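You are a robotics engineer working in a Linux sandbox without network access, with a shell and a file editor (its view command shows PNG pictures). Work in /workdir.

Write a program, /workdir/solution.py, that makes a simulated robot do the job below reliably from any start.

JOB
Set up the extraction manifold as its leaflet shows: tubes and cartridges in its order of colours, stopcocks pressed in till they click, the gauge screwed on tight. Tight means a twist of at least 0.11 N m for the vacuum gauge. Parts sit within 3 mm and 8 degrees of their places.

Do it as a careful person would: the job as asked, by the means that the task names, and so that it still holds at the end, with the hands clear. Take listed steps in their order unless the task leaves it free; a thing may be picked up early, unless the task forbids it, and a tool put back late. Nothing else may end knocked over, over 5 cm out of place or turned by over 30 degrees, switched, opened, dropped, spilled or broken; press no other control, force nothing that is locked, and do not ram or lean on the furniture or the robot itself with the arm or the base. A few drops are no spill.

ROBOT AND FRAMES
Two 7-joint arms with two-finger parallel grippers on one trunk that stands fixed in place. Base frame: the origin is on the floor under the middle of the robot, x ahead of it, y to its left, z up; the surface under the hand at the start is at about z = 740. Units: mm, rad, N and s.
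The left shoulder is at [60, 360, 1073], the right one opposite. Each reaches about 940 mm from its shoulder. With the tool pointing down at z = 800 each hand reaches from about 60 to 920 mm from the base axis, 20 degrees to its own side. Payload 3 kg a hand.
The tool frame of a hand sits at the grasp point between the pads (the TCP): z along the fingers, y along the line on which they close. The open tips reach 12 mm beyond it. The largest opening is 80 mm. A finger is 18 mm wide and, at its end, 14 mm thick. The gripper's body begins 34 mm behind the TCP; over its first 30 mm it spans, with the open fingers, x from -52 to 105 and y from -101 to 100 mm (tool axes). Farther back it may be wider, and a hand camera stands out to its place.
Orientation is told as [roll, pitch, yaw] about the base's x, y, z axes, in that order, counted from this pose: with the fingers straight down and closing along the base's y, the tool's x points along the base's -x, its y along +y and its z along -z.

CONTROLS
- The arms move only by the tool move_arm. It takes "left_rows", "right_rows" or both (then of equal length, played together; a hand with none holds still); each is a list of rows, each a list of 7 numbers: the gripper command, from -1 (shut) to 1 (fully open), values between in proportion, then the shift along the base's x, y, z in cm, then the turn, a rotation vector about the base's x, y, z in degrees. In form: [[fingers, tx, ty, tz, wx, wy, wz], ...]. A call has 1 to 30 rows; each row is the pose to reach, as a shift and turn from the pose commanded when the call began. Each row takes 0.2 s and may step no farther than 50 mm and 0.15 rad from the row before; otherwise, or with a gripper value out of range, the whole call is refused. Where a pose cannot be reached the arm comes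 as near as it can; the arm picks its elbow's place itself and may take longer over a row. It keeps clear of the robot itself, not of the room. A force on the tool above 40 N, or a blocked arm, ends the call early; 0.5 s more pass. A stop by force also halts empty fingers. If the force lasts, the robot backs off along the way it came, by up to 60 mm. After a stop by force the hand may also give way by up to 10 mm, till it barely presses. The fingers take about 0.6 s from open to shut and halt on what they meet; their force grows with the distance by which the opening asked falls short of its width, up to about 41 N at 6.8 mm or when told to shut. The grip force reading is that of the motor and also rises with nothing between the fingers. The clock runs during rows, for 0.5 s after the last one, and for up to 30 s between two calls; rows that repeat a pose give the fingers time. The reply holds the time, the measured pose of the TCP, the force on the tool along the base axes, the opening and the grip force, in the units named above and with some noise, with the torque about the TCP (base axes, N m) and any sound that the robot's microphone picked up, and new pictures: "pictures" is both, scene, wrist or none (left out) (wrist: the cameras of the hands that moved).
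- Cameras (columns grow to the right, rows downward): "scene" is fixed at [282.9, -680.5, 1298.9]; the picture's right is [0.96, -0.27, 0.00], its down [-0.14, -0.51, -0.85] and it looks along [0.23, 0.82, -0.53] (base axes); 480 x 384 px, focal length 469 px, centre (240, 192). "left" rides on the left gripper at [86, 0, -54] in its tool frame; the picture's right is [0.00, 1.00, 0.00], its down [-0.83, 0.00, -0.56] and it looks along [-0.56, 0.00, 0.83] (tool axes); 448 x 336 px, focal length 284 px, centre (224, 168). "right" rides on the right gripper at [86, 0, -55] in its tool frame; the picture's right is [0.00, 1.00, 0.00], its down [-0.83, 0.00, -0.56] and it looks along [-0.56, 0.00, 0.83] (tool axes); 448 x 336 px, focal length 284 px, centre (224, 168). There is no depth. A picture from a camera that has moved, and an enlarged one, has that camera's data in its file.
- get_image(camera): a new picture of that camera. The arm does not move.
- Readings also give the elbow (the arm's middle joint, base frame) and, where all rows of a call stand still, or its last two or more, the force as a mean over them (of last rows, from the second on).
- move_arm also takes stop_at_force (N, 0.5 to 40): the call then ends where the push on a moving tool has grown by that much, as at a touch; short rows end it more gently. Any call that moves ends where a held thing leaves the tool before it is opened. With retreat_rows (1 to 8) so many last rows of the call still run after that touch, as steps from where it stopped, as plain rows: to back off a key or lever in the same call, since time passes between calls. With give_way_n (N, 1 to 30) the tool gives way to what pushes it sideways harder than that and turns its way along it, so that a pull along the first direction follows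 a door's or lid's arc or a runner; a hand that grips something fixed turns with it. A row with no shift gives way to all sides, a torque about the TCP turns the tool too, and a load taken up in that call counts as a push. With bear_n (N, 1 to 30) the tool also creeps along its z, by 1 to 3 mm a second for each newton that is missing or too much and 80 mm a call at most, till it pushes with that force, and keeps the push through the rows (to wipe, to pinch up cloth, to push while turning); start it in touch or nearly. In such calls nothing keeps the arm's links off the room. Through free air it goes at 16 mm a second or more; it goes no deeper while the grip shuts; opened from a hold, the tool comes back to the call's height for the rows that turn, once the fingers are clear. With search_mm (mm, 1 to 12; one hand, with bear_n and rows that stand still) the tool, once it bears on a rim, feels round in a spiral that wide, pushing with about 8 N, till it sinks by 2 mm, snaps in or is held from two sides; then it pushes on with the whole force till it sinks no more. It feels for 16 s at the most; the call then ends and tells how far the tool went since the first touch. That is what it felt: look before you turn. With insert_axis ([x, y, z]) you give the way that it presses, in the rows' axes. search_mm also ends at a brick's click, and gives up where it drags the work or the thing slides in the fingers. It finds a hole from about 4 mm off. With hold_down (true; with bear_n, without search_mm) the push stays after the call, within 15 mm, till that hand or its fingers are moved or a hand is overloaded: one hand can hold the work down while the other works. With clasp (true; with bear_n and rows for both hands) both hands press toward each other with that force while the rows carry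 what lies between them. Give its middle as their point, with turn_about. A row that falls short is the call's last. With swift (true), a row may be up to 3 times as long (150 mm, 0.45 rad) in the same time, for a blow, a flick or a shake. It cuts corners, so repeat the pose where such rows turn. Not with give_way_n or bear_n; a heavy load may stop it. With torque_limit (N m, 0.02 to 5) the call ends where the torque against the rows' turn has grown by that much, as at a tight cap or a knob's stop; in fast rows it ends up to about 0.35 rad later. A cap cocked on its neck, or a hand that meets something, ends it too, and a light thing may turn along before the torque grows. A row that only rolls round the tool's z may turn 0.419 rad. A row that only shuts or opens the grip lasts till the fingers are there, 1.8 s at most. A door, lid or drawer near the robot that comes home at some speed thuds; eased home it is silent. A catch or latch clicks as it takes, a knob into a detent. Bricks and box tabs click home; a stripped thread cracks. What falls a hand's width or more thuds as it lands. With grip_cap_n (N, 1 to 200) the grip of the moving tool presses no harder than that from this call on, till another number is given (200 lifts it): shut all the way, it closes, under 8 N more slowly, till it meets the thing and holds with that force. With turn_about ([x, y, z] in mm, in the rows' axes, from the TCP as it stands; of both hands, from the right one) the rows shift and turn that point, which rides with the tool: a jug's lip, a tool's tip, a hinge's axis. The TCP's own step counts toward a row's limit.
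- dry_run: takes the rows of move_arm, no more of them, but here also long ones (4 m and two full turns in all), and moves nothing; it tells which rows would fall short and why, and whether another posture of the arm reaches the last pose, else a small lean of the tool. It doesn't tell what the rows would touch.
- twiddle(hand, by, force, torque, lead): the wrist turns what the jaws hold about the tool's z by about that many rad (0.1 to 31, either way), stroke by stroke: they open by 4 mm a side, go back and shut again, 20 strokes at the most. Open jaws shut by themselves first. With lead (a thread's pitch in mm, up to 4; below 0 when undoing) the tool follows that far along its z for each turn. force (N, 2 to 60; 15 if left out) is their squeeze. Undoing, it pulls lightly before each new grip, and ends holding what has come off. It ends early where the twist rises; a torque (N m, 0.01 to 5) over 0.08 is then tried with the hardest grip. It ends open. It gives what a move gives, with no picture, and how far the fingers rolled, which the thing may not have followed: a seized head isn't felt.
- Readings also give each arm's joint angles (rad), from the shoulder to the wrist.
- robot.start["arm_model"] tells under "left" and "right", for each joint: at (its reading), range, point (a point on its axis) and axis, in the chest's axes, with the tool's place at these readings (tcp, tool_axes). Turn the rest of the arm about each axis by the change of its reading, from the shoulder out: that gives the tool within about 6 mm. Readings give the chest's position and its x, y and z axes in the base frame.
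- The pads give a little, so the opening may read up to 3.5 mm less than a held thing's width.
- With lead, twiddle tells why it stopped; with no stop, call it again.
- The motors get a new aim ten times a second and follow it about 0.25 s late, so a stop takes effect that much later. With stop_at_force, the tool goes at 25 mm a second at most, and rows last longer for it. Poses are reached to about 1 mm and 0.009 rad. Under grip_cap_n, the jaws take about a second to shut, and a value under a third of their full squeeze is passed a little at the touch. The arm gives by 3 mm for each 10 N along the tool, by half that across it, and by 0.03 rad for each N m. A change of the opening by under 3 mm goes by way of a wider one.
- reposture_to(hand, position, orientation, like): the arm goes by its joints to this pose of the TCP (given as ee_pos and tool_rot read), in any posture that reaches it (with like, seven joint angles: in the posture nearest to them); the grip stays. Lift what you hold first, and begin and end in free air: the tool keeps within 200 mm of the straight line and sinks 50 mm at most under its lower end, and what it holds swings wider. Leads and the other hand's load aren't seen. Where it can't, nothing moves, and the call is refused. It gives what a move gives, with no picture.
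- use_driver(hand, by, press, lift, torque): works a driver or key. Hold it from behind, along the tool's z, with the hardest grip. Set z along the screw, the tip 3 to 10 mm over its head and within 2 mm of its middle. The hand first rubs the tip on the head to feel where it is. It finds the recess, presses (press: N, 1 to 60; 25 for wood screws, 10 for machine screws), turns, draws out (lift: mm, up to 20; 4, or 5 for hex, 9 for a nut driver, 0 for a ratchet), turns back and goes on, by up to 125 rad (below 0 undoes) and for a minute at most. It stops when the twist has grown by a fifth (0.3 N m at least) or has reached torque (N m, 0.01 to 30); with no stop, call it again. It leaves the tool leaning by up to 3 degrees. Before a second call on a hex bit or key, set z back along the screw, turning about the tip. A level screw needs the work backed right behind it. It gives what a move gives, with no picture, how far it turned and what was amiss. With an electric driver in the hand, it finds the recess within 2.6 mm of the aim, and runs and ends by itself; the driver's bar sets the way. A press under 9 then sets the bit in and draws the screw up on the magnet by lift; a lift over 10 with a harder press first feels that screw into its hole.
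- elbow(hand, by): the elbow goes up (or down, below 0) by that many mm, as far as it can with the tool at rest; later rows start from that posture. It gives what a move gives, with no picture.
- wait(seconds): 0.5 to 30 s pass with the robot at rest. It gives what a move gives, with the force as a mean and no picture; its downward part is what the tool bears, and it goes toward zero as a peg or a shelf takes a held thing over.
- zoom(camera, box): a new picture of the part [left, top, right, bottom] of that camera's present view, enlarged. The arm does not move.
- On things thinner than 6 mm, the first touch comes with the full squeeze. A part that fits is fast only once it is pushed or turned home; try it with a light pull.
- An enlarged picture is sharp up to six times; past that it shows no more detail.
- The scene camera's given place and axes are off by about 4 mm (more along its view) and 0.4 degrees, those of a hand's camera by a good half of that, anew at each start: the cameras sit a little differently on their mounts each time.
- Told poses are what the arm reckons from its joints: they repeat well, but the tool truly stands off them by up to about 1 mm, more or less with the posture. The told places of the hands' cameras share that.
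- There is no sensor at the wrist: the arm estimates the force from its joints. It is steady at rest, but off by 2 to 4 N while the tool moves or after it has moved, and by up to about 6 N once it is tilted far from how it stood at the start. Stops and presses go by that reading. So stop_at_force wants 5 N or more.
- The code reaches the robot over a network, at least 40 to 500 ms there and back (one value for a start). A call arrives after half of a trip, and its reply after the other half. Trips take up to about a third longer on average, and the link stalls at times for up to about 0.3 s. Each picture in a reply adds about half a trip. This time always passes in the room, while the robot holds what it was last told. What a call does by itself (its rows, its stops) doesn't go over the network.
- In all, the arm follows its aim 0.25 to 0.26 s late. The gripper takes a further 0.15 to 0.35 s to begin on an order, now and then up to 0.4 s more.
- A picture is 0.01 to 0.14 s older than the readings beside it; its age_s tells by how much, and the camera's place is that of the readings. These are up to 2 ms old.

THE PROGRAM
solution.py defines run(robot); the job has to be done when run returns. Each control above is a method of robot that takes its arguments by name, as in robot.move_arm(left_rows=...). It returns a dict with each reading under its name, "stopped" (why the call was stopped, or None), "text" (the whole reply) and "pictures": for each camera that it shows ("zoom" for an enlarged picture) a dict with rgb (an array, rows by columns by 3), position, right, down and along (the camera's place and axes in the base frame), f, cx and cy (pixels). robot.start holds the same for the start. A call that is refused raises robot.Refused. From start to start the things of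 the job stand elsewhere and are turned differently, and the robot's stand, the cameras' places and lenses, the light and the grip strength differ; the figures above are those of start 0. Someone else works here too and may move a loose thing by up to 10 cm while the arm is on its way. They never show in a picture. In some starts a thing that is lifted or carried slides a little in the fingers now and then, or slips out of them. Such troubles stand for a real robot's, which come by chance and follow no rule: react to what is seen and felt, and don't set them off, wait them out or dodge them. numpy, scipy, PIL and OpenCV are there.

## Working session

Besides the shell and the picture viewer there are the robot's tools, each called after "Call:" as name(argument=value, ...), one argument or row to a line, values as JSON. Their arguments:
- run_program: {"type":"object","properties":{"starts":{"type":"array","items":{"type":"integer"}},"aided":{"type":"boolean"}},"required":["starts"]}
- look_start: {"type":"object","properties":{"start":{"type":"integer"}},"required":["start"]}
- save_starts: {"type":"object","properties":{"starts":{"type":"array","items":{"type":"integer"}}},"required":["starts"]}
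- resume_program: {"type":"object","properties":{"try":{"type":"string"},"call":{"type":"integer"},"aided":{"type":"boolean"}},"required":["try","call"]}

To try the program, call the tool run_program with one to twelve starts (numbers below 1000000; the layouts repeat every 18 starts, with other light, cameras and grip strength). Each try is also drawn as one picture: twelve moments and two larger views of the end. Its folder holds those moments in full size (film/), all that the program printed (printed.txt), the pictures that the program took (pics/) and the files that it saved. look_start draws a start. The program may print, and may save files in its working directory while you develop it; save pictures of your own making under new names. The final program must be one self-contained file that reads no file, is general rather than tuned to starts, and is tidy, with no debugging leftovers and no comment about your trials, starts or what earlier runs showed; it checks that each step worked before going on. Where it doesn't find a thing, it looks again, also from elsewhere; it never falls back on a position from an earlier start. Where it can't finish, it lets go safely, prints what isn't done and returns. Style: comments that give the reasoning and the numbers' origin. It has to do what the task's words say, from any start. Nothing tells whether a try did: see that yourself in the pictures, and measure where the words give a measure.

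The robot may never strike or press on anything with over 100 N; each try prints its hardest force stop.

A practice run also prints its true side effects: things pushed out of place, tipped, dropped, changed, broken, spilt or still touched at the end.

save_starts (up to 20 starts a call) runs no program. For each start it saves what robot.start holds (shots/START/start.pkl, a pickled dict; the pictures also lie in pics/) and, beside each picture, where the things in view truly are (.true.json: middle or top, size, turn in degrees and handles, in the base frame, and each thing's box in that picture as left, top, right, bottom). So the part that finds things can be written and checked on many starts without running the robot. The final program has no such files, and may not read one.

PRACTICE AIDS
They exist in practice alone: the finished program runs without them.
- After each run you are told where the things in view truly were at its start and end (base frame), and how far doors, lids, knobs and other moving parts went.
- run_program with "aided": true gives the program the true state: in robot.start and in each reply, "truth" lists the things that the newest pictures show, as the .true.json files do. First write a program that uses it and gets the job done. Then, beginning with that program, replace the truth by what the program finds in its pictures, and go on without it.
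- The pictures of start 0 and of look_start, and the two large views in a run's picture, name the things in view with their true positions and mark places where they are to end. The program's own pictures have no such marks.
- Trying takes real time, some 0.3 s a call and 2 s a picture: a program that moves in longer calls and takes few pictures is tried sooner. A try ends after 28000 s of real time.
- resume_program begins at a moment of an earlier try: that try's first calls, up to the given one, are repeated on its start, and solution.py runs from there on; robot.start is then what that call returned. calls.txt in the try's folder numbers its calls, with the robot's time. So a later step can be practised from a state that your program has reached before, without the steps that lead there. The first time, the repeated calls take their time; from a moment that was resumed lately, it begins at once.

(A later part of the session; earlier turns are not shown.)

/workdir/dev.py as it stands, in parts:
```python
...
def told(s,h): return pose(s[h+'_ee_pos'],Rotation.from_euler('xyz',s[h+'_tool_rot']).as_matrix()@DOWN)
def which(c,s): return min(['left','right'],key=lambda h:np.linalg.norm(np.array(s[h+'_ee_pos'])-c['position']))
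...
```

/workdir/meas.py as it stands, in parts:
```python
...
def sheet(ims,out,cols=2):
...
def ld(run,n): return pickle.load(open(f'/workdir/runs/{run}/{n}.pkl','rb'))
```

View /workdir/start0/pics/000_scene.png

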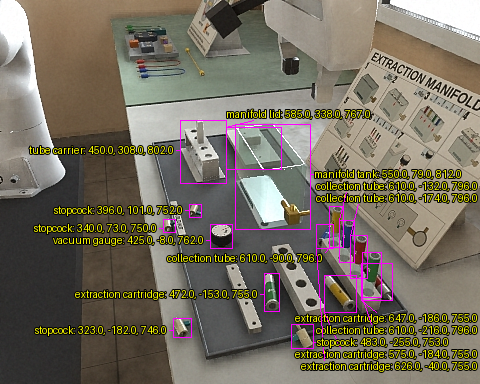

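```bash
cd /workdir; cat tmp/all.txt | head -60; cat shots/2/pics/000_scene.true.json | head -c 5000; ls tmp
```

```text
== 0 [ 282.9 -680.5 1298.9] 468.7 283.5 [600.4, 334.9, 1099.6] [483.0, -204.0, 1124.4] [-0.1, -0.0, 1072.9]
    collection t [610.0, -174.0, 796.0] [16.0, 16.0, 100.0] -90.0 0 [746.0, 846.0]
    collection t [610.0, -90.0, 796.0] [16.0, 16.0, 100.0] -90.0 0 [746.0, 846.0]
    collection t [610.0, -216.0, 796.0] [16.0, 16.0, 100.0] -90.0 0 [746.0, 846.0]
    collection t [610.0, -132.0, 796.0] [16.0, 16.0, 100.0] -90.0 0 [746.0, 846.0]
    extraction c [647.0, -186.0, 755.0] [21.0, 21.0, 76.0] -176.0 88 [740.0, 769.0]
    extraction c [575.0, -184.0, 755.0] [21.0, 21.0, 76.0] 5.0 88 [740.0, 769.0]
    extraction c [472.0, -153.0, 755.0] [21.0, 21.0, 76.0] -14.0 88 [741.0, 769.0]
    extraction c [626.0, -40.0, 755.0] [21.0, 21.0, 76.0] -45.0 88 [740.0, 769.0]
    manifold lid [585.0, 338.0, 767.0] [196.0, 88.0, 43.0] -90.0 0 [746.0, 789.0]
    manifold tan [550.0, 79.0, 812.0] [254.0, 88.0, 133.0] -90.0 0 [746.0, 879.0]
    stopcock [396.0, 101.0, 752.0] [14.0, 24.0, 34.0] 157.0 90 [742.0, 762.0]
    stopcock [323.0, -182.0, 746.0] [14.0, 24.0, 34.0] 12.0 90 [737.0, 755.0]
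    stopcock [340.0, 73.0, 750.0] [14.0, 24.0, 34.0] -2.0 90 [737.0, 762.0]
    stopcock [483.0, -255.0, 753.0] [14.0, 24.0, 34.0] 66.0 124 [734.0, 772.0]
    tube carrier [450.0, 308.0, 802.0] [176.0, 68.0, 112.0] 93.0 0 [746.0, 858.0]
    vacuum gauge [425.0, -8.0, 762.0] [40.0, 40.0, 32.0] 60.0 0 [746.0, 778.0]
== 1 [  60.4  631.4 1486.7] 471.1 283.5 [496.1, 174.8, 1063.1] [540.2, -169.8, 1047.8] [0.1, 0.2, 1073.0]
    collection t [610.0, -174.0, 796.0] [16.0, 16.0, 100.0] -90.0 0 [746.0, 846.0]
    collection t [610.0, -90.0, 796.0] [16.0, 16.0, 100.0] -90.0 0 [746.0, 846.0]
    collection t [610.0, -216.0, 796.0] [16.0, 16.0, 100.0] -90.0 0 [746.0, 846.0]
    collection t [610.0, -132.0, 796.0] [16.0, 16.0, 100.0] -90.0 0 [746.0, 846.0]
    extraction c [447.0, 200.0, 755.0] [21.0, 21.0, 76.0] -80.0 88 [740.0, 769.0]
    extraction c [470.0, -81.0, 755.0] [21.0, 21.0, 76.0] 0.0 88 [741.0, 769.0]
    extraction c [382.0, -171.0, 755.0] [21.0, 21.0, 76.0] -155.0 88 [740.0, 769.0]
    extraction c [499.0, -244.0, 757.0] [21.0, 21.0, 76.0] 58.0 83 [740.0, 774.0]
    manifold lid [585.0, 338.0, 767.0] [196.0, 88.0, 43.0] -90.0 0 [746.0, 789.0]
    manifold tan [550.0, 79.0, 812.0] [254.0, 88.0, 133.0] -90.0 0 [746.0, 879.0]
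    stopcock [330.0, 78.0, 746.0] [14.0, 24.0, 34.0] -37.0 90 [737.0, 755.0]
    stopcock [705.0, -148.0, 746.0] [14.0, 24.0, 34.0] -133.0 90 [736.0, 756.0]
    stopcock [332.0, -143.0, 746.0] [14.0, 24.0, 34.0] -134.0 90 [736.0, 756.0]
    stopcock [415.0, 118.0, 752.0] [14.0, 24.0, 34.0] 41.0 90 [742.0, 762.0]
    tube carrier [444.0, 354.0, 802.0] [176.0, 68.0, 112.0] -131.0 0 [746.0, 858.0]
    vacuum gauge [462.0, 26.0, 762.0] [40.0, 40.0, 32.0] 132.0 0 [746.0, 778.0]
== 2 [ 167.   957.2 1730.6] 527.5 283.5 [543.8, 242.0, 1083.3] [485.2, -208.5, 1047.7] [0.0, -0.0, 1072.9]
    collection t [610.0, -174.0, 796.0] [16.0, 16.0, 100.0] -90.0 0 [746.0, 846.0]
    collection t [610.0, -90.0, 796.0] [16.0, 16.0, 100.0] -90.0 0 [746.0, 846.0]
    collection t [610.0, -216.0, 796.0] [16.0, 16.0, 100.0] -90.0 0 [746.0, 846.0]
    collection t [610.0, -132.0, 796.0] [16.0, 16.0, 100.0] -90.0 0 [746.0, 846.0]
    extraction c [479.0, 115.0, 755.0] [21.0, 21.0, 76.0] 156.0 88 [743.0, 767.0]
    extraction c [356.0, -124.0, 757.0] [21.0, 21.0, 76.0] -152.0 84 [742.0, 771.0]
    extraction c [462.0, 217.0, 755.0] [21.0, 21.0, 76.0] 84.0 88 [743.0, 767.0]
    extraction c [626.0, 1.0, 755.0] [21.0, 21.0, 76.0] -22.0 88 [743.0, 767.0]
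    manifold lid [585.0, 338.0, 767.0] [196.0, 88.0, 43.0] -90.0 0 [746.0, 789.0]
    manifold tan [550.0, 79.0, 812.0] [254.0, 88.0, 133.0] -90.0 0 [746.0, 879.0]
    stopcock [319.0, 15.0, 746.0] [14.0, 24.0, 34.0] 24.0 90 [736.0, 756.0]
    stopcock [627.0, 73.0, 752.0] [14.0, 24.0, 34.0] -125.0 90 [742.0, 762.0]
    stopcock [443.0, -293.0, 746.0] [14.0, 24.0, 34.0] -169.0 90 [737.0, 755.0]
    stopcock [364.0, -204.0, 752.0] [14.0, 24.0, 34.0] -11.0 90 [742.0, 762.0]
    tube carrier [460.0, 338.0, 802.0] [176.0, 68.0, 112.0] -90.0 0 [746.0, 858.0]
    vacuum gauge [335.0, 186.0, 756.0] [40.0, 40.0, 32.0] 13.0 0 [740.0, 772.0]
== 3 [ -38.6 -663.9 1508.8] 500.2 283.5 [546.6, 36.0, 1084.4] [481.7, -319.2, 1128.8] [0.0, 0.0, 1072.9]
    collection t [560.0, -224.0, 796.0] [16.0, 16.0, 100.0] -90.0 0 [746.0, 846.0]
    collection t [560.0, -140.0, 796.0] [16.0, 16.0, 100.0] -90.0 0 [746.0, 846.0]
    collection t [560.0, -266.0, 796.0] [16.0, 16.0, 100.0] -90.0 0 [746.0, 846.0]
    collection t [560.0, -182.0, 796.0] [16.0, 16.0, 100.0] -90.0 0 [746.0, 846.0]
    extraction c [515.0, -135.0, 755.0] [21.0, 21.0, 76.0] -22.0 88 [740.0, 769.0]
    extraction c [353.0, -329.0, 749.0] [21.0, 21.0, 76.0] 83.0 88 [734.0, 763.0]
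    extraction c [247.0, -316.0, 747.0] [21.0, 21.0, 76.0] -140.0 92 [733.0, 762.0]
    extraction c [624.0, -356.0, 749.0] [21.0, 21.0, 76.0] -176.0 88 [737.0, 761.0]
{"time_s": 0.0, "things": [{"name": "tube carrier", "centre": [460.0, 338.0, 802.0], "size": [176.0, 68.0, 112.0], "yaw": -90.0, "tilt": 0, "foot_top_z": [746.0, 858.0], "box": [185, 234, 243, 317]}, {"name": "manifold lid", "centre": [585.0, 338.0, 767.0], "size": [196.0, 88.0, 43.0], "yaw": -90.0, "tilt": 0, "foot_top_z": [746.0, 789.0], "box": [126, 224, 199, 303]}, {"name": "collection tube", "centre": [610.0, -174.0, 796.0], "size": [16.0, 16.0, 100.0], "yaw": -90.0, "tilt": 0, "foot_top_z": [746.0, 846.0]}, {"name": "extraction cartridge", "centre": [479.0, 115.0, 755.0], "size": [21.0, 21.0, 76.0], "yaw": 156.0, "tilt": 88, "foot_top_z": [743.0, 767.0], "box": [229, 198, 253, 218]}, {"name": "collection tube", "centre": [610.0, -90.0, 796.0], "size": [16.0, 16.0, 100.0], "yaw": -90.0, "tilt": 0, "foot_top_z": [746.0, 846.0], "box": [220, 117, 226, 141]}, {"name": "extraction cartridge", "centre": [356.0, -124.0, 757.0], "size": [21.0, 21.0, 76.0], "yaw": -152.0, "tilt": 84, "foot_top_z": [742.0, 771.0], "box": [309, 149, 322, 169]}, {"name": "collection tube", "centre": [610.0, -216.0, 796.0], "size": [16.0, 16.0, 100.0], "yaw": -90.0, "tilt": 0, "foot_top_z": [746.0, 846.0], "box": [236, 91, 242, 116]}, {"name": "extraction cartridge", "centre": [462.0, 217.0, 755.0], "size": [21.0, 21.0, 76.0], "yaw": 84.0, "tilt": 88, "foot_top_z": [743.0, 767.0], "box": [218, 228, 249, 246]}, {"name": "collection tube", "centre": [610.0, -132.0, 796.0], "size": [16.0, 16.0, 100.0], "yaw": -90.0, "tilt": 0, "foot_top_z": [746.0, 846.0], "box": [226, 118, 232, 133]}, {"name": "extraction cartridge", "centre": [626.0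, 1.0, 755.0], "size": [21.0, 21.0, 76.0], "yaw": -22.0, "tilt": 88, "foot_top_z": [743.0, 767.0], "box": [195, 153, 218, 172]}, {"name": "stopcock", "centre": [319.0, 15.0, 746.0], "size": [14.0, 24.0, 34.0], "yaw": 24.0, "tilt": 90, "foot_top_z": [736.0, 756.0], "box": [310, 191, 320, 203]}, {"name": "stopcock", "centre": [627.0, 73.0, 752.0], "size": [14.0, 24.0, 34.0], "yaw": -125.0, "tilt": 90, "foot_top_z": [742.0, 762.0], "box": [190, 178, 202, 187]}, {"name": "stopcock", "centre": [443.0, -293.0, 746.0], "size": [14.0, 24.0, 34.0], "yaw": -169.0, "tilt": 90, "foot_top_z": [737.0, 755.0], "box": [297, 114, 305, 123]}, {"name": "stopcock", "centre": [364.0, -204.0, 752.0], "size": [14.0, 24.0, 34.0], "yaw": -11.0, "tilt": 90, "foot_top_z": [742.0, 762.0], "box": [314, 134, 323, 144]}, {"name": "vacuum gauge", "centre": [335.0, 186.0, 756.0], "size": [40.0, 40.0, 32.0], "yaw": 13.0, "tilt": 0, "foot_top_z": [740.0, 772.0], "box": [281, 232, 298, 250]}, {"name": "manifold tank", "centre": [550.0, 79.0, 812.0], "size": [254.0, 88.0, 133.0], "yaw": -90.0, "tilt": 0, "foot_top_z": [746.0, 879.0], "box": [182, 134, 246, 230]}]}a.png
all.txt
b.png
ba.py
f1.py
f2.py
f3.py
f4.py
f5.py
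lay.py
m0.png
m1.png
```

```bash
cd /workdir; cat > tmp/v1.py <<'E'
import sys; sys.path.insert(0,'/workdir')
from meas import *
ims=[ld('006_start6',n)[0]['rgb'] for n in ['tank_all','racks_all','end_all','lid_top','car_top','tank_top','racks_top','sc_top','cart_top','valve_side','gau_side','tank_side']]
sheet(ims,'tmp/a.png',3)
E
python tmp/v1.py
```

```text
(no output)
```

View /workdir/tmp/a.png

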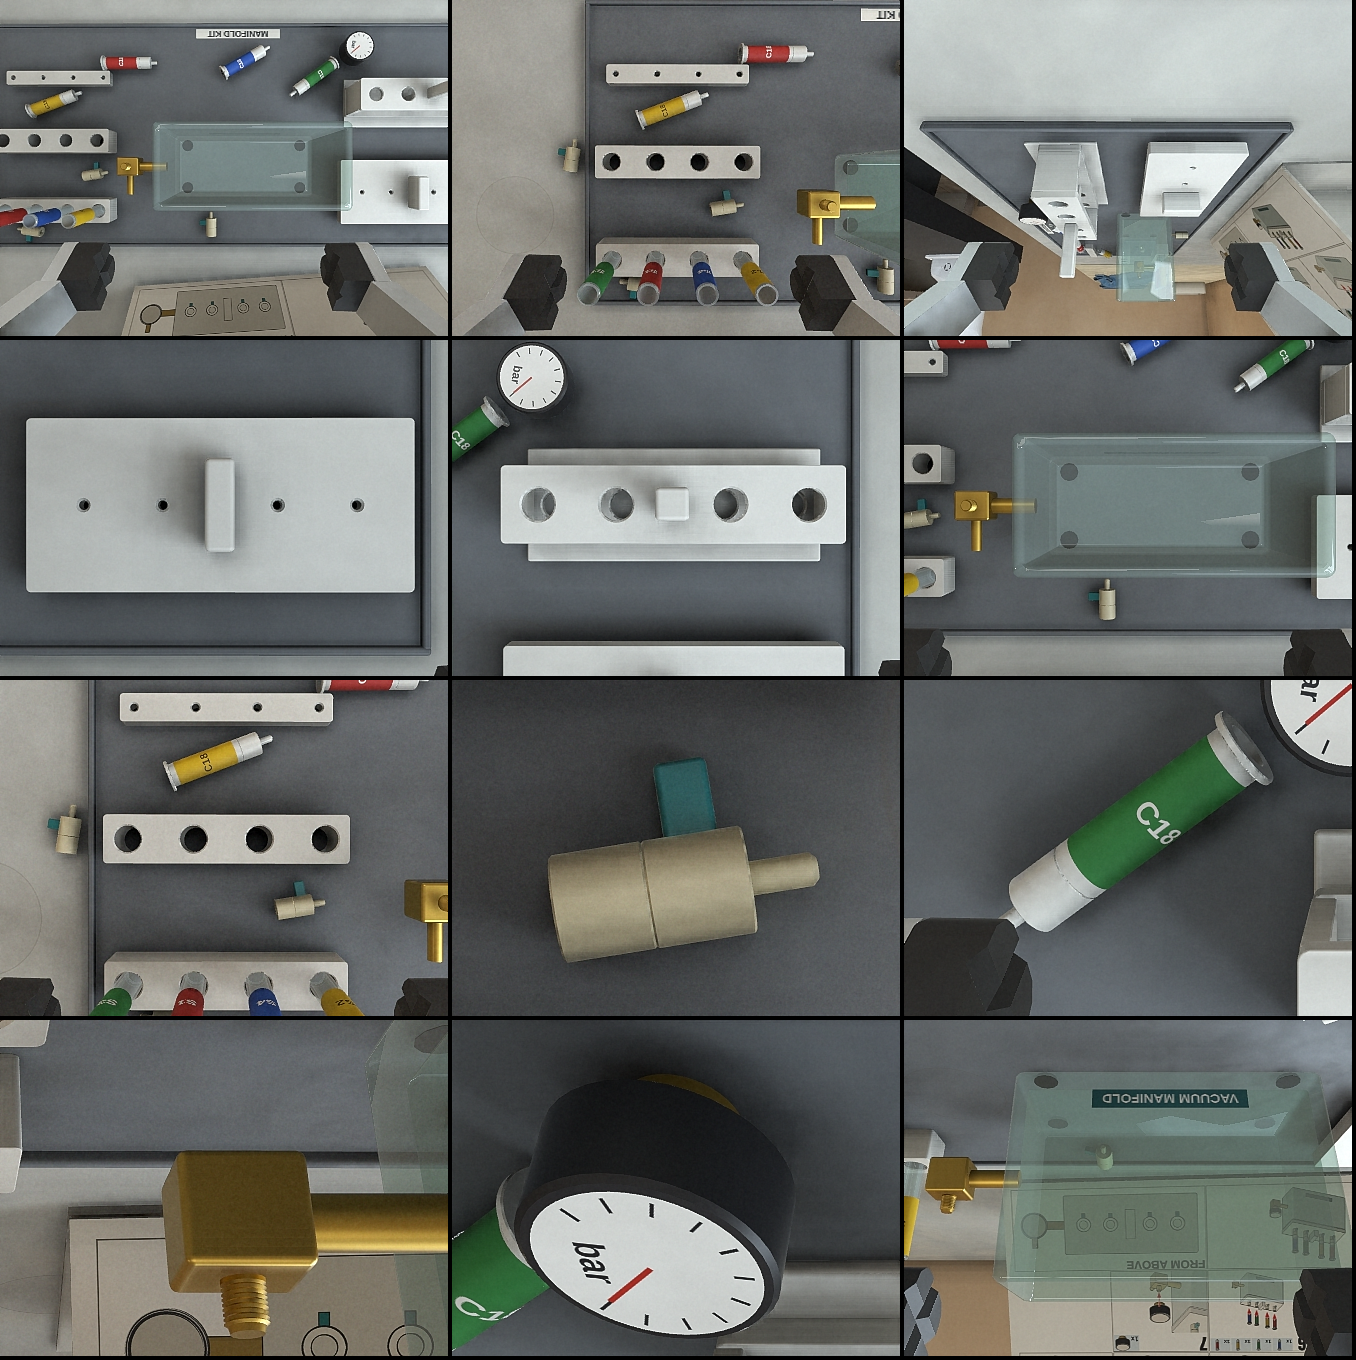

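```bash
cd /workdir; cat > tmp/v1.py <<'E'
import sys; sys.path.insert(0,'/workdir')
from meas import *
ims=[ld('007_start1',n)[0]['rgb'][::-1,::-1] for n in ['leaf_front','leaf_front2','leaf_left','leaf_left2','leaf_right','leaf_right2']]
sheet([cv2.resize(i,None,fx=1.5,fy=1.5,interpolation=cv2.INTER_CUBIC) for i in ims],'tmp/a.png',2)
for n in ['leaf_front','leaf_left','leaf_right']: print(ld('007_start1',n)[0]['position'],ld('007_start1',n)[0]['along'])
E
python tmp/v1.py; cat tmp/lay.py; grep -v "collection t" tmp/all.txt | grep -E "==|leaf|tan"
```

```text
[ 479.5  100.3 1100.1] [ 8.992e-01 -7.000e-04 -4.375e-01]
[759.9 640.4 949.7] [-0.0012 -0.9633 -0.2682]
[ 760.1 -479.4  949.9] [ 0.0012  0.9629 -0.2698]
import json,numpy as np,cv2
W=np.full((3*420,6*330,3),255,np.uint8)
for i in range(18):
    T={}
    th=[]
    for c in ['scene','left','right']:
        for t in json.load(open(f'shots/{i}/pics/000_{c}.true.json'))['things']:
            k=(t['name'],tuple(t['centre']))
            T[k]=t
    th=list(T.values())
    tube=[t for t in th if 'collection' in t['name']]
    tank=[t for t in th if 'tank' in t['name']]
    lid=[t for t in th if 'lid' in t['name']]
    o=np.array(tank[0]['centre'][:2]) if tank else np.array(lid[0]['centre'][:2])-[35,259]
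    print(i,'tank',o,'n',len(th), 'keys',set(k for t in th for k in t)-{'name','centre','size','yaw','tilt','foot_top_z','box'})
    print('   C',' '.join(f"({t['centre'][0]-o[0]:.0f},{t['centre'][1]-o[1]:.0f},{t['centre'][2]:.0f} t{t['tilt']})" for t in th if 'cartr' in t['name']))
    print('   S',' '.join(f"({t['centre'][0]-o[0]:.0f},{t['centre'][1]-o[1]:.0f},{t['centre'][2]:.0f} t{t['tilt']})" for t in th if 'stop' in t['name']),' G',' '.join(f"({t['centre'][0]-o[0]:.0f},{t['centre'][1]-o[1]:.0f},{t['centre'][2]:.0f} t{t['tilt']})" for t in th if 'gauge' in t['name']))
== 0 [ 282.9 -680.5 1298.9] 468.7 283.5 [600.4, 334.9, 1099.6] [483.0, -204.0, 1124.4] [-0.1, -0.0, 1072.9]
    manifold tan [550.0, 79.0, 812.0] [254.0, 88.0, 133.0] -90.0 0 [746.0, 879.0]
== 1 [  60.4  631.4 1486.7] 471.1 283.5 [496.1, 174.8, 1063.1] [540.2, -169.8, 1047.8] [0.1, 0.2, 1073.0]
    manifold tan [550.0, 79.0, 812.0] [254.0, 88.0, 133.0] -90.0 0 [746.0, 879.0]
== 2 [ 167.   957.2 1730.6] 527.5 283.5 [543.8, 242.0, 1083.3] [485.2, -208.5, 1047.7] [0.0, -0.0, 1072.9]
    manifold tan [550.0, 79.0, 812.0] [254.0, 88.0, 133.0] -90.0 0 [746.0, 879.0]
== 3 [ -38.6 -663.9 1508.8] 500.2 283.5 [546.6, 36.0, 1084.4] [481.7, -319.2, 1128.8] [0.0, 0.0, 1072.9]
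    manifold tan [500.0, 29.0, 812.0] [254.0, 88.0, 133.0] -90.0 0 [746.0, 879.0]
== 4 [ 112.   174.8 2125. ] 527.5 283.5 [516.9, 334.0, 1042.2] [586.4, -124.6, 1135.8] [0.1, -0.1, 1073.2]
    manifold tan [650.0, 129.0, 812.0] [254.0, 88.0, 133.0] -90.0 0 [746.0, 879.0]
== 5 [ -27.3 1041.2 1719.9] 527.5 283.5 [492.3, 295.7, 1077.3] [599.0, -199.4, 1059.5] [0.1, 0.1, 1073.1]
    manifold tan [500.0, 129.0, 812.0] [254.0, 88.0, 133.0] -90.0 0 [746.0, 879.0]
== 6 [  94.7  666.5 1459. ] 475.9 283.5 [583.3, 341.2, 1129.9] [554.6, -177.1, 1117.8] [0.1, -0.1, 1072.9]
    manifold tan [600.0, 79.0, 812.0] [254.0, 88.0, 133.0] -90.0 0 [746.0, 879.0]
== 7 [ 136.8  910.9 1858.7] 527.5 283.5 [614.3, 292.3, 1110.3] [470.5, -224.6, 1080.8] [-0.1, -0.1, 1073.0]
    manifold tan [600.0, 129.0, 812.0] [254.0, 88.0, 133.0] -90.0 0 [746.0, 879.0]
== 8 [ -52.5  923.9 1596.4] 527.5 283.5 [582.9, 153.6, 1123.1] [568.5, -263.2, 1044.0] [-0.1, 0.1, 1073.1]
    manifold tan [650.0, 29.0, 812.0] [254.0, 88.0, 133.0] -90.0 0 [746.0, 879.0]
== 9 [ 144.4  591.5 1537.2] 403.1 283.5 [332.3, 48.7, 1123.8] [455.8, -334.8, 1129.4] [-0.2, 0.0, 1073.0]
    manifold tan [500.0, -21.0, 812.0] [254.0, 88.0, 133.0] -90.0 0 [746.0, 879.0]
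== 10 [   3.2  680.1 1451.4] 527.5 283.5 [497.8, 187.8, 1090.3] [523.0, -297.2, 1077.7] [-0.1, 0.1, 1073.0]
    manifold tan [650.0, 79.0, 812.0] [254.0, 88.0, 133.0] -90.0 0 [746.0, 879.0]
== 11 [ 219.  1025.7 1686.9] 527.5 283.5 [652.1, 237.7, 1132.2] [528.4, -270.5, 1037.1] [0.0, 0.0, 1073.0]
== 12 [ 194.6  919.3 1650.7] 527.5 283.5 [585.8, 2.5, 1057.0] [460.6, -428.8, 1089.5] [-0.1, -0.1, 1072.8]
    manifold tan [600.0, -21.0, 812.0] [254.0, 88.0, 133.0] -90.0 0 [746.0, 879.0]
== 13 [ 298.1  789.8 1369. ] 455.7 283.5 [469.6, 231.3, 1062.0] [548.6, -209.0, 1064.9] [0.0, -0.0, 1073.0]
    manifold tan [700.0, 79.0, 812.0] [254.0, 88.0, 133.0] -90.0 0 [746.0, 879.0]
== 14 [  80.4 -518.2 1563. ] 527.5 283.5 [634.7, 192.9, 1040.3] [493.0, -263.0, 1129.4] [-0.0, 0.2, 1072.9]
    manifold tan [500.0, 79.0, 812.0] [254.0, 88.0, 133.0] -90.0 0 [746.0, 879.0]
== 15 [ 176.   790.8 1597.3] 366.7 283.5 [543.1, 200.4, 1135.9] [496.4, -238.0, 1132.3] [-0.1, 0.1, 1073.1]
    manifold tan [500.0, 179.0, 812.0] [254.0, 88.0, 133.0] -90.0 0 [746.0, 879.0]
== 16 [ 223.9  594.1 1570. ] 471.7 283.5 [408.7, 31.8, 1099.1] [537.1, -440.2, 1048.8] [-0.1, -0.0, 1073.1]
    manifold tan [500.0, -21.0, 812.0] [254.0, 88.0, 133.0] -90.0 0 [746.0, 879.0]
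== 17 [  55.1 -713.6 1547.5] 443.0 283.5 [562.7, 199.3, 1140.5] [572.8, -317.4, 1120.7] [0.1, -0.2, 1073.1]
    manifold tan [500.0, -21.0, 812.0] [254.0, 88.0, 133.0] -90.0 0 [746.0, 879.0]
```

View /workdir/tmp/a.png

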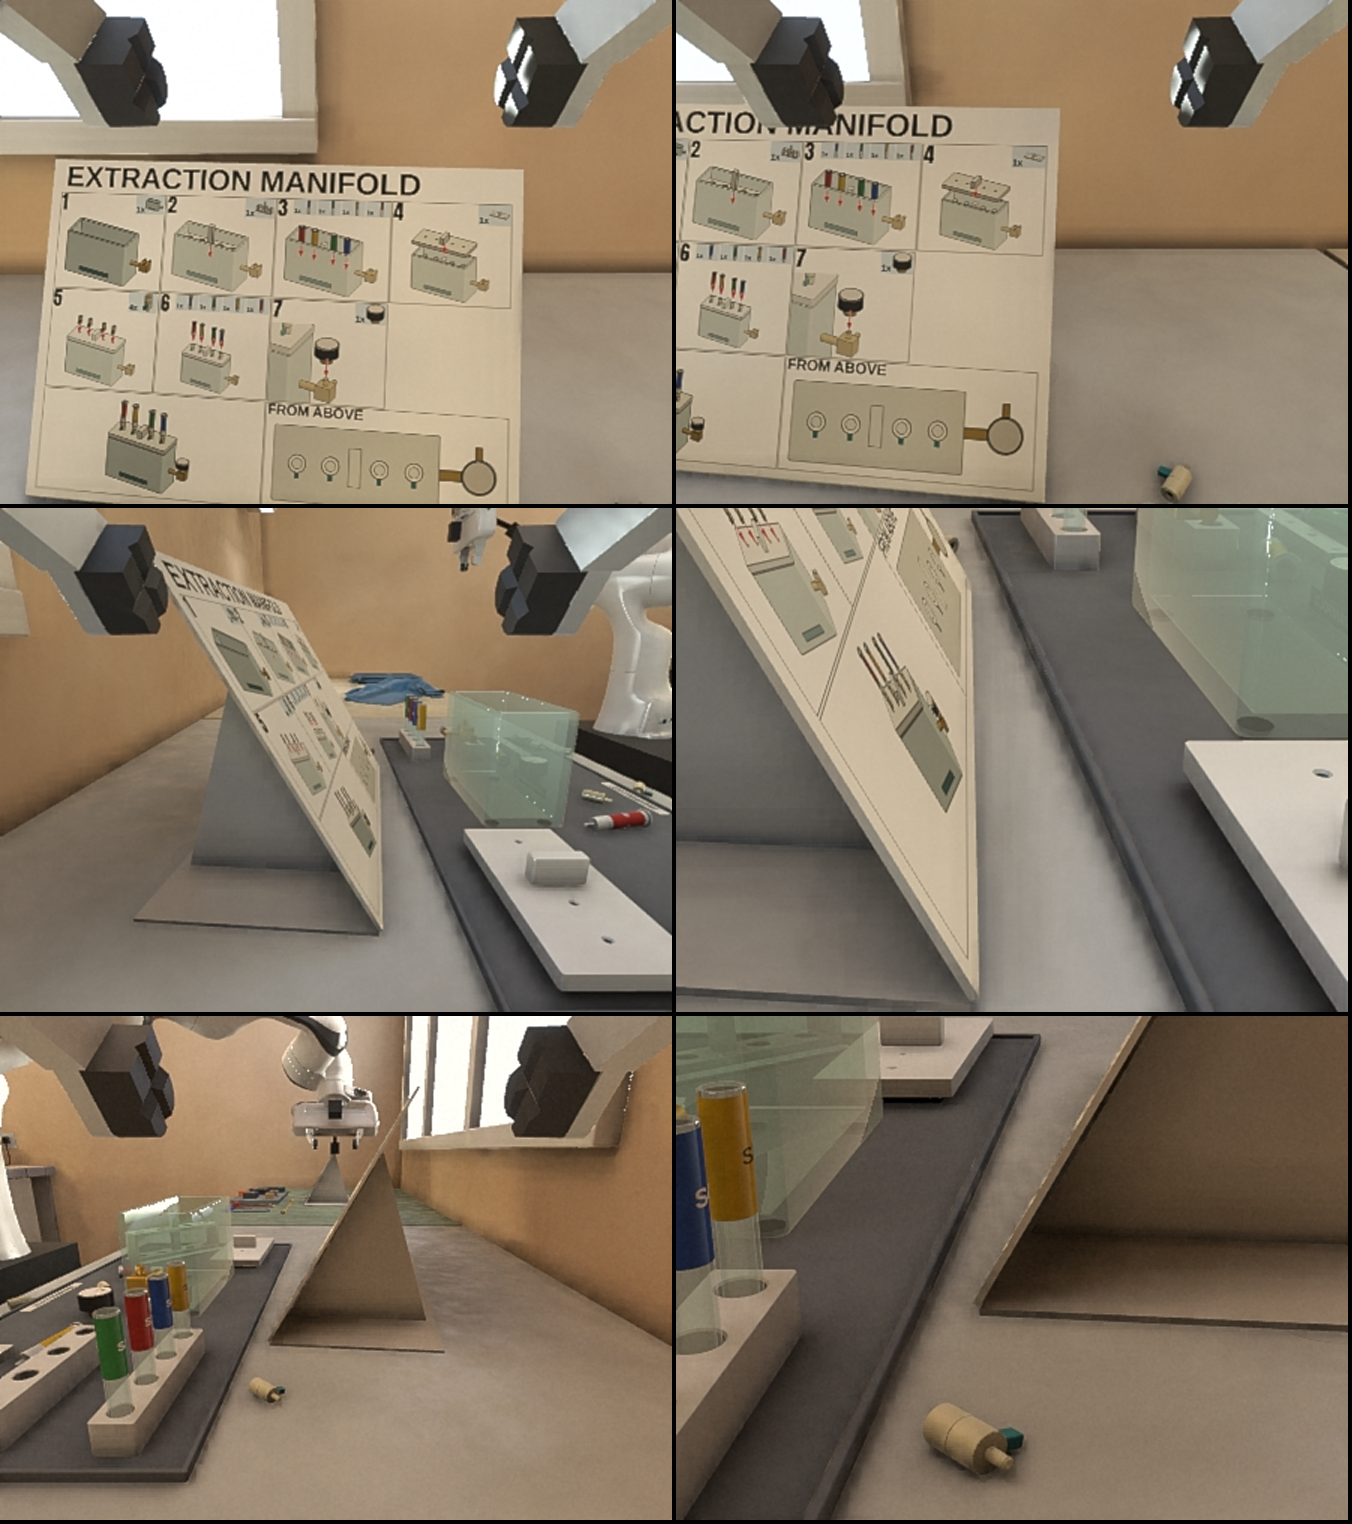

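```bash
cd /workdir; python - <<'E'
import pickle
s=pickle.load(open('shots/0/start.pkl','rb'))
print({k:(v if k not in('pictures','text','arm_model') else '..') for k,v in s.items()})
print(s['arm_model'])
print(s['text'][-900:])
E
cat runs/007_start1/calls.txt | head -8 | cut -c1-300; tail -5 runs/007_start1/printed.txt | cut -c1-400
```

```text
{'stopped': None, 'text': '..', 'time': 0.0, 'left_ee_pos': [600.4, 334.9, 1099.6], 'left_tool_rot': [0.0, 0.0, 0.002], 'left_contact_force': [0.0, 0.0, 0.0], 'left_moment': [0.0, 0.0, 0.0], 'left_finger_gap': 79.9, 'left_grasp_force': 0.0, 'left_joint angles': [0.042, -0.04, 0.005, 2.042, 0.0, 1.14, 0.049], 'left_elbow': [130.0, 356.8, 1392.0], 'right_ee_pos': [483.0, -204.0, 1124.4], 'right_tool_rot': [0.0, 0.0, 0.0], 'right_contact_force': [0.0, 0.0, 0.0], 'right_moment': [0.0, 0.0, 0.0], 'right_finger_gap': 79.9, 'right_grasp_force': 0.0, 'right_joint angles': [0.183, -0.333, 0.154, 2.285, 0.054, 1.189, 0.307], 'right_elbow': [32.0, -352.1, 1398.0], 'chest position': [-0.1, -0.0, 1072.9], 'chest axes': [[1.0, 0.0004, 0.0], [-0.0004, 1.0, 0.0], [0.0, 0.0, 1.0]], 'pictures': '..', 'arm_model': '..'}
{'left': {'at': [0.04206, -0.03997, 0.00506, 2.04204, 0.0, 1.13918, 0.04835], 'range': [[-2.86234, 2.86234], [-1.72788, 1.72788], [-2.86234, 2.86234], [0.10472, 3.03687], [-2.86234, 2.86234], [-0.57596, 3.12414], [-3.64774, 2.07694]], 'point': [[60.0, 360.0, 0.0], [60.0, 360.0, 0.0], [47.4, 360.5, 315.7], [129.7, 356.7, 319.0], [512.6, 338.7, 233.5], [512.6, 338.7, 233.5], [600.6, 334.5, 126.5]], 'axis': [[0.0, 0.0, -1.0], [0.042, 0.9991, 0.0], [0.0399, -0.0017, -0.9992], [0.047, 0.9989, 0.0002], [-0.9074, 0.0426, 0.4181], [0.047, 0.9989, 0.0002], [-0.0004, -0.0002, 1.0]], 'slides': [False, False, False, False, False, False, False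], 'tcp': [600.6, 334.5, 26.5], 'tool_axes': [[-1.0, -0.0013, -0.0004], [-0.0013, 1.0, 0.0002], [0.0004, 0.0002, -1.0]]}, 'right': {'at': [0.18309, -0.33371, 0.15341, 2.28394, 0.05358, 1.18839, 0.30805], 'range': [[-2.86234, 2.86234], [-1.72788, 1.72788], [-2.86234, 2.86234], [0.10472, 3.03687], [-2.86234, 2.86234], [-0.57596, 3.12414], [-3.64774, 2.07694]], 'point': [[60.0, -360.0, 0.0], [60.0, -360.0, 0.0], [-41.8, -378.8, 298.6], [31.7, -352.4, 325.3], [399.1, -230.8, 258.3], [399.1, -230.8, 258.3], [483.0, -204.2, 151.3]], 'axis': [[0.0, 0.0, 1.0], [-0.1821, 0.9833, 0.0], [-0.322, -0.0596, 0.9449], [-0.322, 0.9454, -0.0501], [0.884, 0.2813, -0.3734], [-0.3034, 0.9529, -0.0004], [0.0, -0.0004, -1.0]], 'slides': [False, False, False, False, False, False, False], 'tcp': [482.9, -204.2, 51.3], 'tool_axes': [[-1.0, -0.0003, 0.0], [-0.0003, 1.0, -0.0004], [0.0, -0.0004, -1.0]]}}
time: 0.0
left_ee_pos: [600.4, 334.9, 1099.6]
left_tool_rot: [0.0, 0.0, 0.002]
left_contact_force: [0.0, 0.0, 0.0]
left_moment: [0.0, 0.0, 0.0]
left_finger_gap: 79.9
left_grasp_force: 0.0
left_joint angles: [0.042, -0.04, 0.005, 2.042, 0.0, 1.14, 0.049]
left_elbow: [130.0, 356.8, 1392.0]
right_ee_pos: [483.0, -204.0, 1124.4]
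right_tool_rot: [0.0, 0.0, 0.0]
right_contact_force: [0.0, 0.0, 0.0]
right_moment: [0.0, 0.0, 0.0]
right_finger_gap: 79.9
right_grasp_force: 0.0
right_joint angles: [0.183, -0.333, 0.154, 2.285, 0.054, 1.189, 0.307]
right_elbow: [32.0, -352.1, 1398.0]
chest position: [-0.1, -0.0, 1072.9]
chest axes: [[1.0, 0.0004, 0.0], [-0.0004, 1.0, 0.0], [0.0, 0.0, 1.0]]
1 2.2 s move_arm
2 4.0 s move_arm
3 5.6 s move_arm
4 5.7 s zoom
5 5.8 s zoom
6 7.9 s move_arm
7 8.0 s zoom
8 10.1 s move_arm
```

```bash
cd /workdir; python - <<'E'
import glob,pickle,os,numpy as np
np.set_printoptions(suppress=True,precision=2,linewidth=170)
from dev import *
for run in ['005_start6','006_start6','007_start1']:
    L=[]
    for f in glob.glob(f'runs/{run}/*.pkl'):
        c,s=pickle.load(open(f,'rb'))
        if s is None: continue
        h=which(c,s); L.append((s['time'],os.path.basename(f),h,s))
    for t,f,h,s in sorted(L,key=lambda a:a[0])[::1 if run!='007_start1' else 4]:
        print(run[:3],t,h,np.array(s[h+'_ee_pos']).round(),told(s,h)[:3,2],told(s,h)[:3,0],np.array(s[h+'_joint angles']))
print(s['text'][-700:])
E
```

```text
005 3.4 right [ 450. -230. 1100.] [-0.  0. -1.] [-1.  0.  0.] [ 0.25 -0.44  0.07  2.44  0.03  1.14  0.29]
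005 6.3 right [ 450. -230. 1100.] [-0.  0. -1.] [-1.  0.  0.] [ 0.25 -0.44  0.07  2.44  0.03  1.14  0.29]
005 8.5 right [ 450. -230. 1100.] [-0.  0. -1.] [-1.  0.  0.] [ 0.25 -0.44  0.07  2.44  0.03  1.14  0.29]
005 16.0 right [ 450.  -78. 1171.] [ 0.    0.83 -0.56] [ 0.   -0.56 -0.83] [ 0.78 -0.46 -0.34  2.46  0.99  0.89 -1.7 ]
005 16.0 right [ 450.  -78. 1171.] [ 0.    0.83 -0.56] [ 0.   -0.56 -0.83] [ 0.78 -0.46 -0.34  2.46  0.99  0.89 -1.7 ]
005 16.0 right [ 450.  -78. 1171.] [ 0.    0.83 -0.56] [ 0.   -0.56 -0.83] [ 0.78 -0.46 -0.34  2.46  0.99  0.89 -1.7 ]
005 16.0 right [ 450.  -78. 1171.] [ 0.    0.83 -0.56] [ 0.   -0.56 -0.83] [ 0.78 -0.46 -0.34  2.46  0.99  0.89 -1.7 ]
005 16.0 right [ 450.  -78. 1171.] [ 0.    0.83 -0.56] [ 0.   -0.56 -0.83] [ 0.78 -0.46 -0.34  2.46  0.99  0.89 -1.7 ]
005 16.0 right [ 450.  -78. 1171.] [ 0.    0.83 -0.56] [ 0.   -0.56 -0.83] [ 0.78 -0.46 -0.34  2.46  0.99  0.89 -1.7 ]
005 16.0 right [ 450.  -78. 1171.] [ 0.    0.83 -0.56] [ 0.   -0.56 -0.83] [ 0.78 -0.46 -0.34  2.46  0.99  0.89 -1.7 ]
006 3.6 left [676. 338. 966.] [-0.56 -0.   -0.83] [-0.83  0.    0.56] [ 0.03  0.73 -0.01  1.22  0.02  1.79  0.02]
006 5.4 left [550. 338. 996.] [-0.56  0.   -0.83] [-0.83  0.    0.56] [ 0.04  0.28 -0.    1.86  0.02  1.6   0.03]
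006 7.4 left [480. 260. 867.] [-0.56  0.   -0.83] [-0.83  0.    0.56] [0.12 0.33 0.07 2.18 0.09 1.23 0.13]
006 7.4 left [480. 260. 867.] [-0.56  0.   -0.83] [-0.83  0.    0.56] [0.12 0.33 0.07 2.18 0.09 1.23 0.13]
006 10.2 left [ 641.   78. 1057.] [-0.56  0.   -0.83] [-0.83  0.    0.56] [0.29 0.82 0.16 0.86 0.14 2.01 0.46]
006 10.2 left [ 641.   78. 1057.] [-0.56  0.   -0.83] [-0.83  0.    0.56] [0.29 0.82 0.16 0.86 0.14 2.01 0.46]
006 16.4 left [391. 338. 896.] [ 0.5   0.   -0.87] [-0.87 -0.   -0.5 ] [ 0.58 -0.29 -0.82  2.89 -2.22  0.1   1.93]
006 16.4 left [391. 338. 896.] [ 0.5   0.   -0.87] [-0.87 -0.   -0.5 ] [ 0.58 -0.29 -0.82  2.89 -2.22  0.1   1.93]
006 16.4 left [391. 338. 896.] [ 0.5   0.   -0.87] [-0.87 -0.   -0.5 ] [ 0.58 -0.29 -0.82  2.89 -2.22  0.1   1.93]
006 19.9 left [402.  80. 915.] [ 0.5   0.   -0.86] [-0.86 -0.   -0.5 ] [ 0.98 -0.08 -0.33  2.68 -1.29  0.35  1.84]
006 19.9 left [402.  80. 915.] [ 0.5   0.   -0.86] [-0.86 -0.   -0.5 ] [ 0.98 -0.08 -0.33  2.68 -1.29  0.35  1.84]
006 29.0 left [570. 548. 876.] [ 0.   -0.5  -0.87] [-0.    0.87 -0.5 ] [ 1.45 -1.24 -1.78  2.02 -0.79  1.16 -1.52]
006 29.0 left [570. 548. 876.] [ 0.   -0.5  -0.87] [-0.    0.87 -0.5 ] [ 1.45 -1.24 -1.78  2.02 -0.79  1.16 -1.52]
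006 29.0 left [570. 548. 876.] [ 0.   -0.5  -0.87] [-0.    0.87 -0.5 ] [ 1.45 -1.24 -1.78  2.02 -0.79  1.16 -1.52]
006 37.9 right [640. -48. 906.] [-0.56  0.   -0.83] [-0.83  0.    0.56] [0.34 0.93 0.13 1.04 0.14 1.71 0.43]
006 39.7 right [ 610. -154.  957.] [-0.56  0.   -0.83] [-0.83  0.    0.56] [0.23 0.61 0.09 1.47 0.13 1.64 0.29]
006 39.7 right [ 610. -154.  957.] [-0.56  0.   -0.83] [-0.83  0.    0.56] [0.23 0.61 0.09 1.47 0.13 1.64 0.29]
006 41.7 right [ 646. -102.  836.] [-0.56  0.   -0.83] [-0.83  0.    0.56] [0.28 0.95 0.1  1.18 0.12 1.57 0.33]
006 44.6 right [ 431. -100.  896.] [ 0.5  -0.   -0.87] [-0.87  0.   -0.5 ] [ 0.79  0.01 -0.24  2.63 -1.42  0.27  1.9 ]
006 44.6 right [ 431. -100.  896.] [ 0.5  -0.   -0.87] [-0.87  0.   -0.5 ] [ 0.79  0.01 -0.24  2.63 -1.42  0.27  1.9 ]
006 50.4 right [ 600. -378.  876.] [-0.01  0.5  -0.87] [ 0.   -0.87 -0.5 ] [ 1.76 -0.98 -1.9   2.17 -0.57  0.81 -1.39]
006 50.4 right [ 600. -378.  876.] [-0.01  0.5  -0.87] [ 0.   -0.87 -0.5 ] [ 1.76 -0.98 -1.9   2.17 -0.57  0.81 -1.39]
006 50.4 right [ 600. -378.  876.] [-0.01  0.5  -0.87] [ 0.   -0.87 -0.5 ] [ 1.76 -0.98 -1.9   2.17 -0.57  0.81 -1.39]
007 5.6 right [ 450. -330. 1000.] [-0.  0. -1.] [-1.  0.  0.] [ 0.15 -0.38 -0.08  2.67 -0.04  0.86  0.11]
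007 16.4 right [447.  42. 936.] [ 0. -0. -1.] [-0.71  0.71 -0.  ] [ 0.51  0.22  0.3   2.17 -0.1   0.76  1.66]
007 25.1 right [524.  46. 957.] [-0.5  -0.   -0.86] [-0.86  0.    0.5 ] [ 0.84  0.61 -0.27  1.49  0.43  1.54  0.46]
007 34.0 right [399. -79. 961.] [ 0.25  0.24 -0.94] [-0.66 -0.67 -0.34] [ 0.99 -0.25 -0.34  2.79 -0.16  0.24  0.01]
007 43.2 right [468.   1. 937.] [-0.  0. -1.] [ 0.71 -0.71 -0.  ] [ 1.31  0.21 -0.59  2.22  0.17  0.76 -1.76]
007 62.2 left [ 449.  330. 1000.] [-0. -0. -1.] [-1. -0.  0.] [ 0.15 -0.38 -0.08  2.67 -0.04  0.85  0.11]
007 73.2 left [446.  10. 937.] [ 0.  0. -1.] [-0.71 -0.71 -0.  ] [ 0.42  0.12  0.31  2.3  -0.06  0.73  1.56]
007 81.8 left [524.  47. 957.] [-0.5  -0.   -0.87] [-0.87  0.    0.5 ] [0.46 0.43 0.06 1.75 0.23 1.43 0.43]
007 90.6 left [357.  89. 961.] [ 0.25 -0.24 -0.94] [-0.66  0.66 -0.34] [ 0.73 -0.36  0.02  2.91  0.07  0.24 -0.1 ]
007 99.4 left [487.  32. 937.] [-0. -0. -1.] [ 0.71  0.71 -0.  ] [ 0.76  0.15 -0.1   2.25  0.03  0.74 -1.72]
007 113.4 left [ 581.  100. 1096.] [ 0.5   0.   -0.87] [-0.87  0.   -0.5 ] [ 0.59 -0.1  -0.1   2.26 -0.48  0.56  0.84]
007 126.5 right [ 760. -379.  963.] [-0.    0.64 -0.77] [ 0.   -0.77 -0.64] [ 2.1  -1.3  -1.76  1.44 -0.58  1.23 -1.39]
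73]
left_contact_force: [-3.1, -0.2, -1.1]
left_moment: [-0.25, -0.27, 0.27]
left_finger_gap: 80.2
left_grasp_force: 0.1
left_joint angles: [-0.222, 0.908, -0.353, 1.04, 0.88, 1.635, -2.196]
left_elbow: [343.0, 452.9, 1205.9]
right_ee_pos: [759.6, -379.4, 963.1]
right_tool_rot: [0.0, -0.699, 1.572]
right_contact_force: [-0.8, 1.6, 2.8]
right_moment: [-0.26, -0.03, 0.15]
right_finger_gap: 79.4
right_grasp_force: 0.1
right_joint angles: [2.103, -1.297, -1.761, 1.442, -0.576, 1.232, -1.391]
right_elbow: [286.2, -585.2, 1142.9]
right joints allow a turn about the tool's z of: [4.014, -2.443]
chest position: [0.1, 0.2, 1073.0]
chest axes: [[1.0, 0.0001, 0.0], [-0.0001, 1.0, 0.0], [0.0, 0.0, 1.0]]
```

```bash
cd /workdir; cat > tmp/v1.py <<'E'
import sys; sys.path.insert(0,'/workdir')
from meas import *
ims=[]
for n in ['f_back','f_side','f_tip','h_back','h_side','h_tip']:
    c,s=ld('005_start6',n); ims.append(c['rgb'])
sheet(ims,'tmp/a.png',3)
E
python tmp/v1.py
```

```text
(no output)
```

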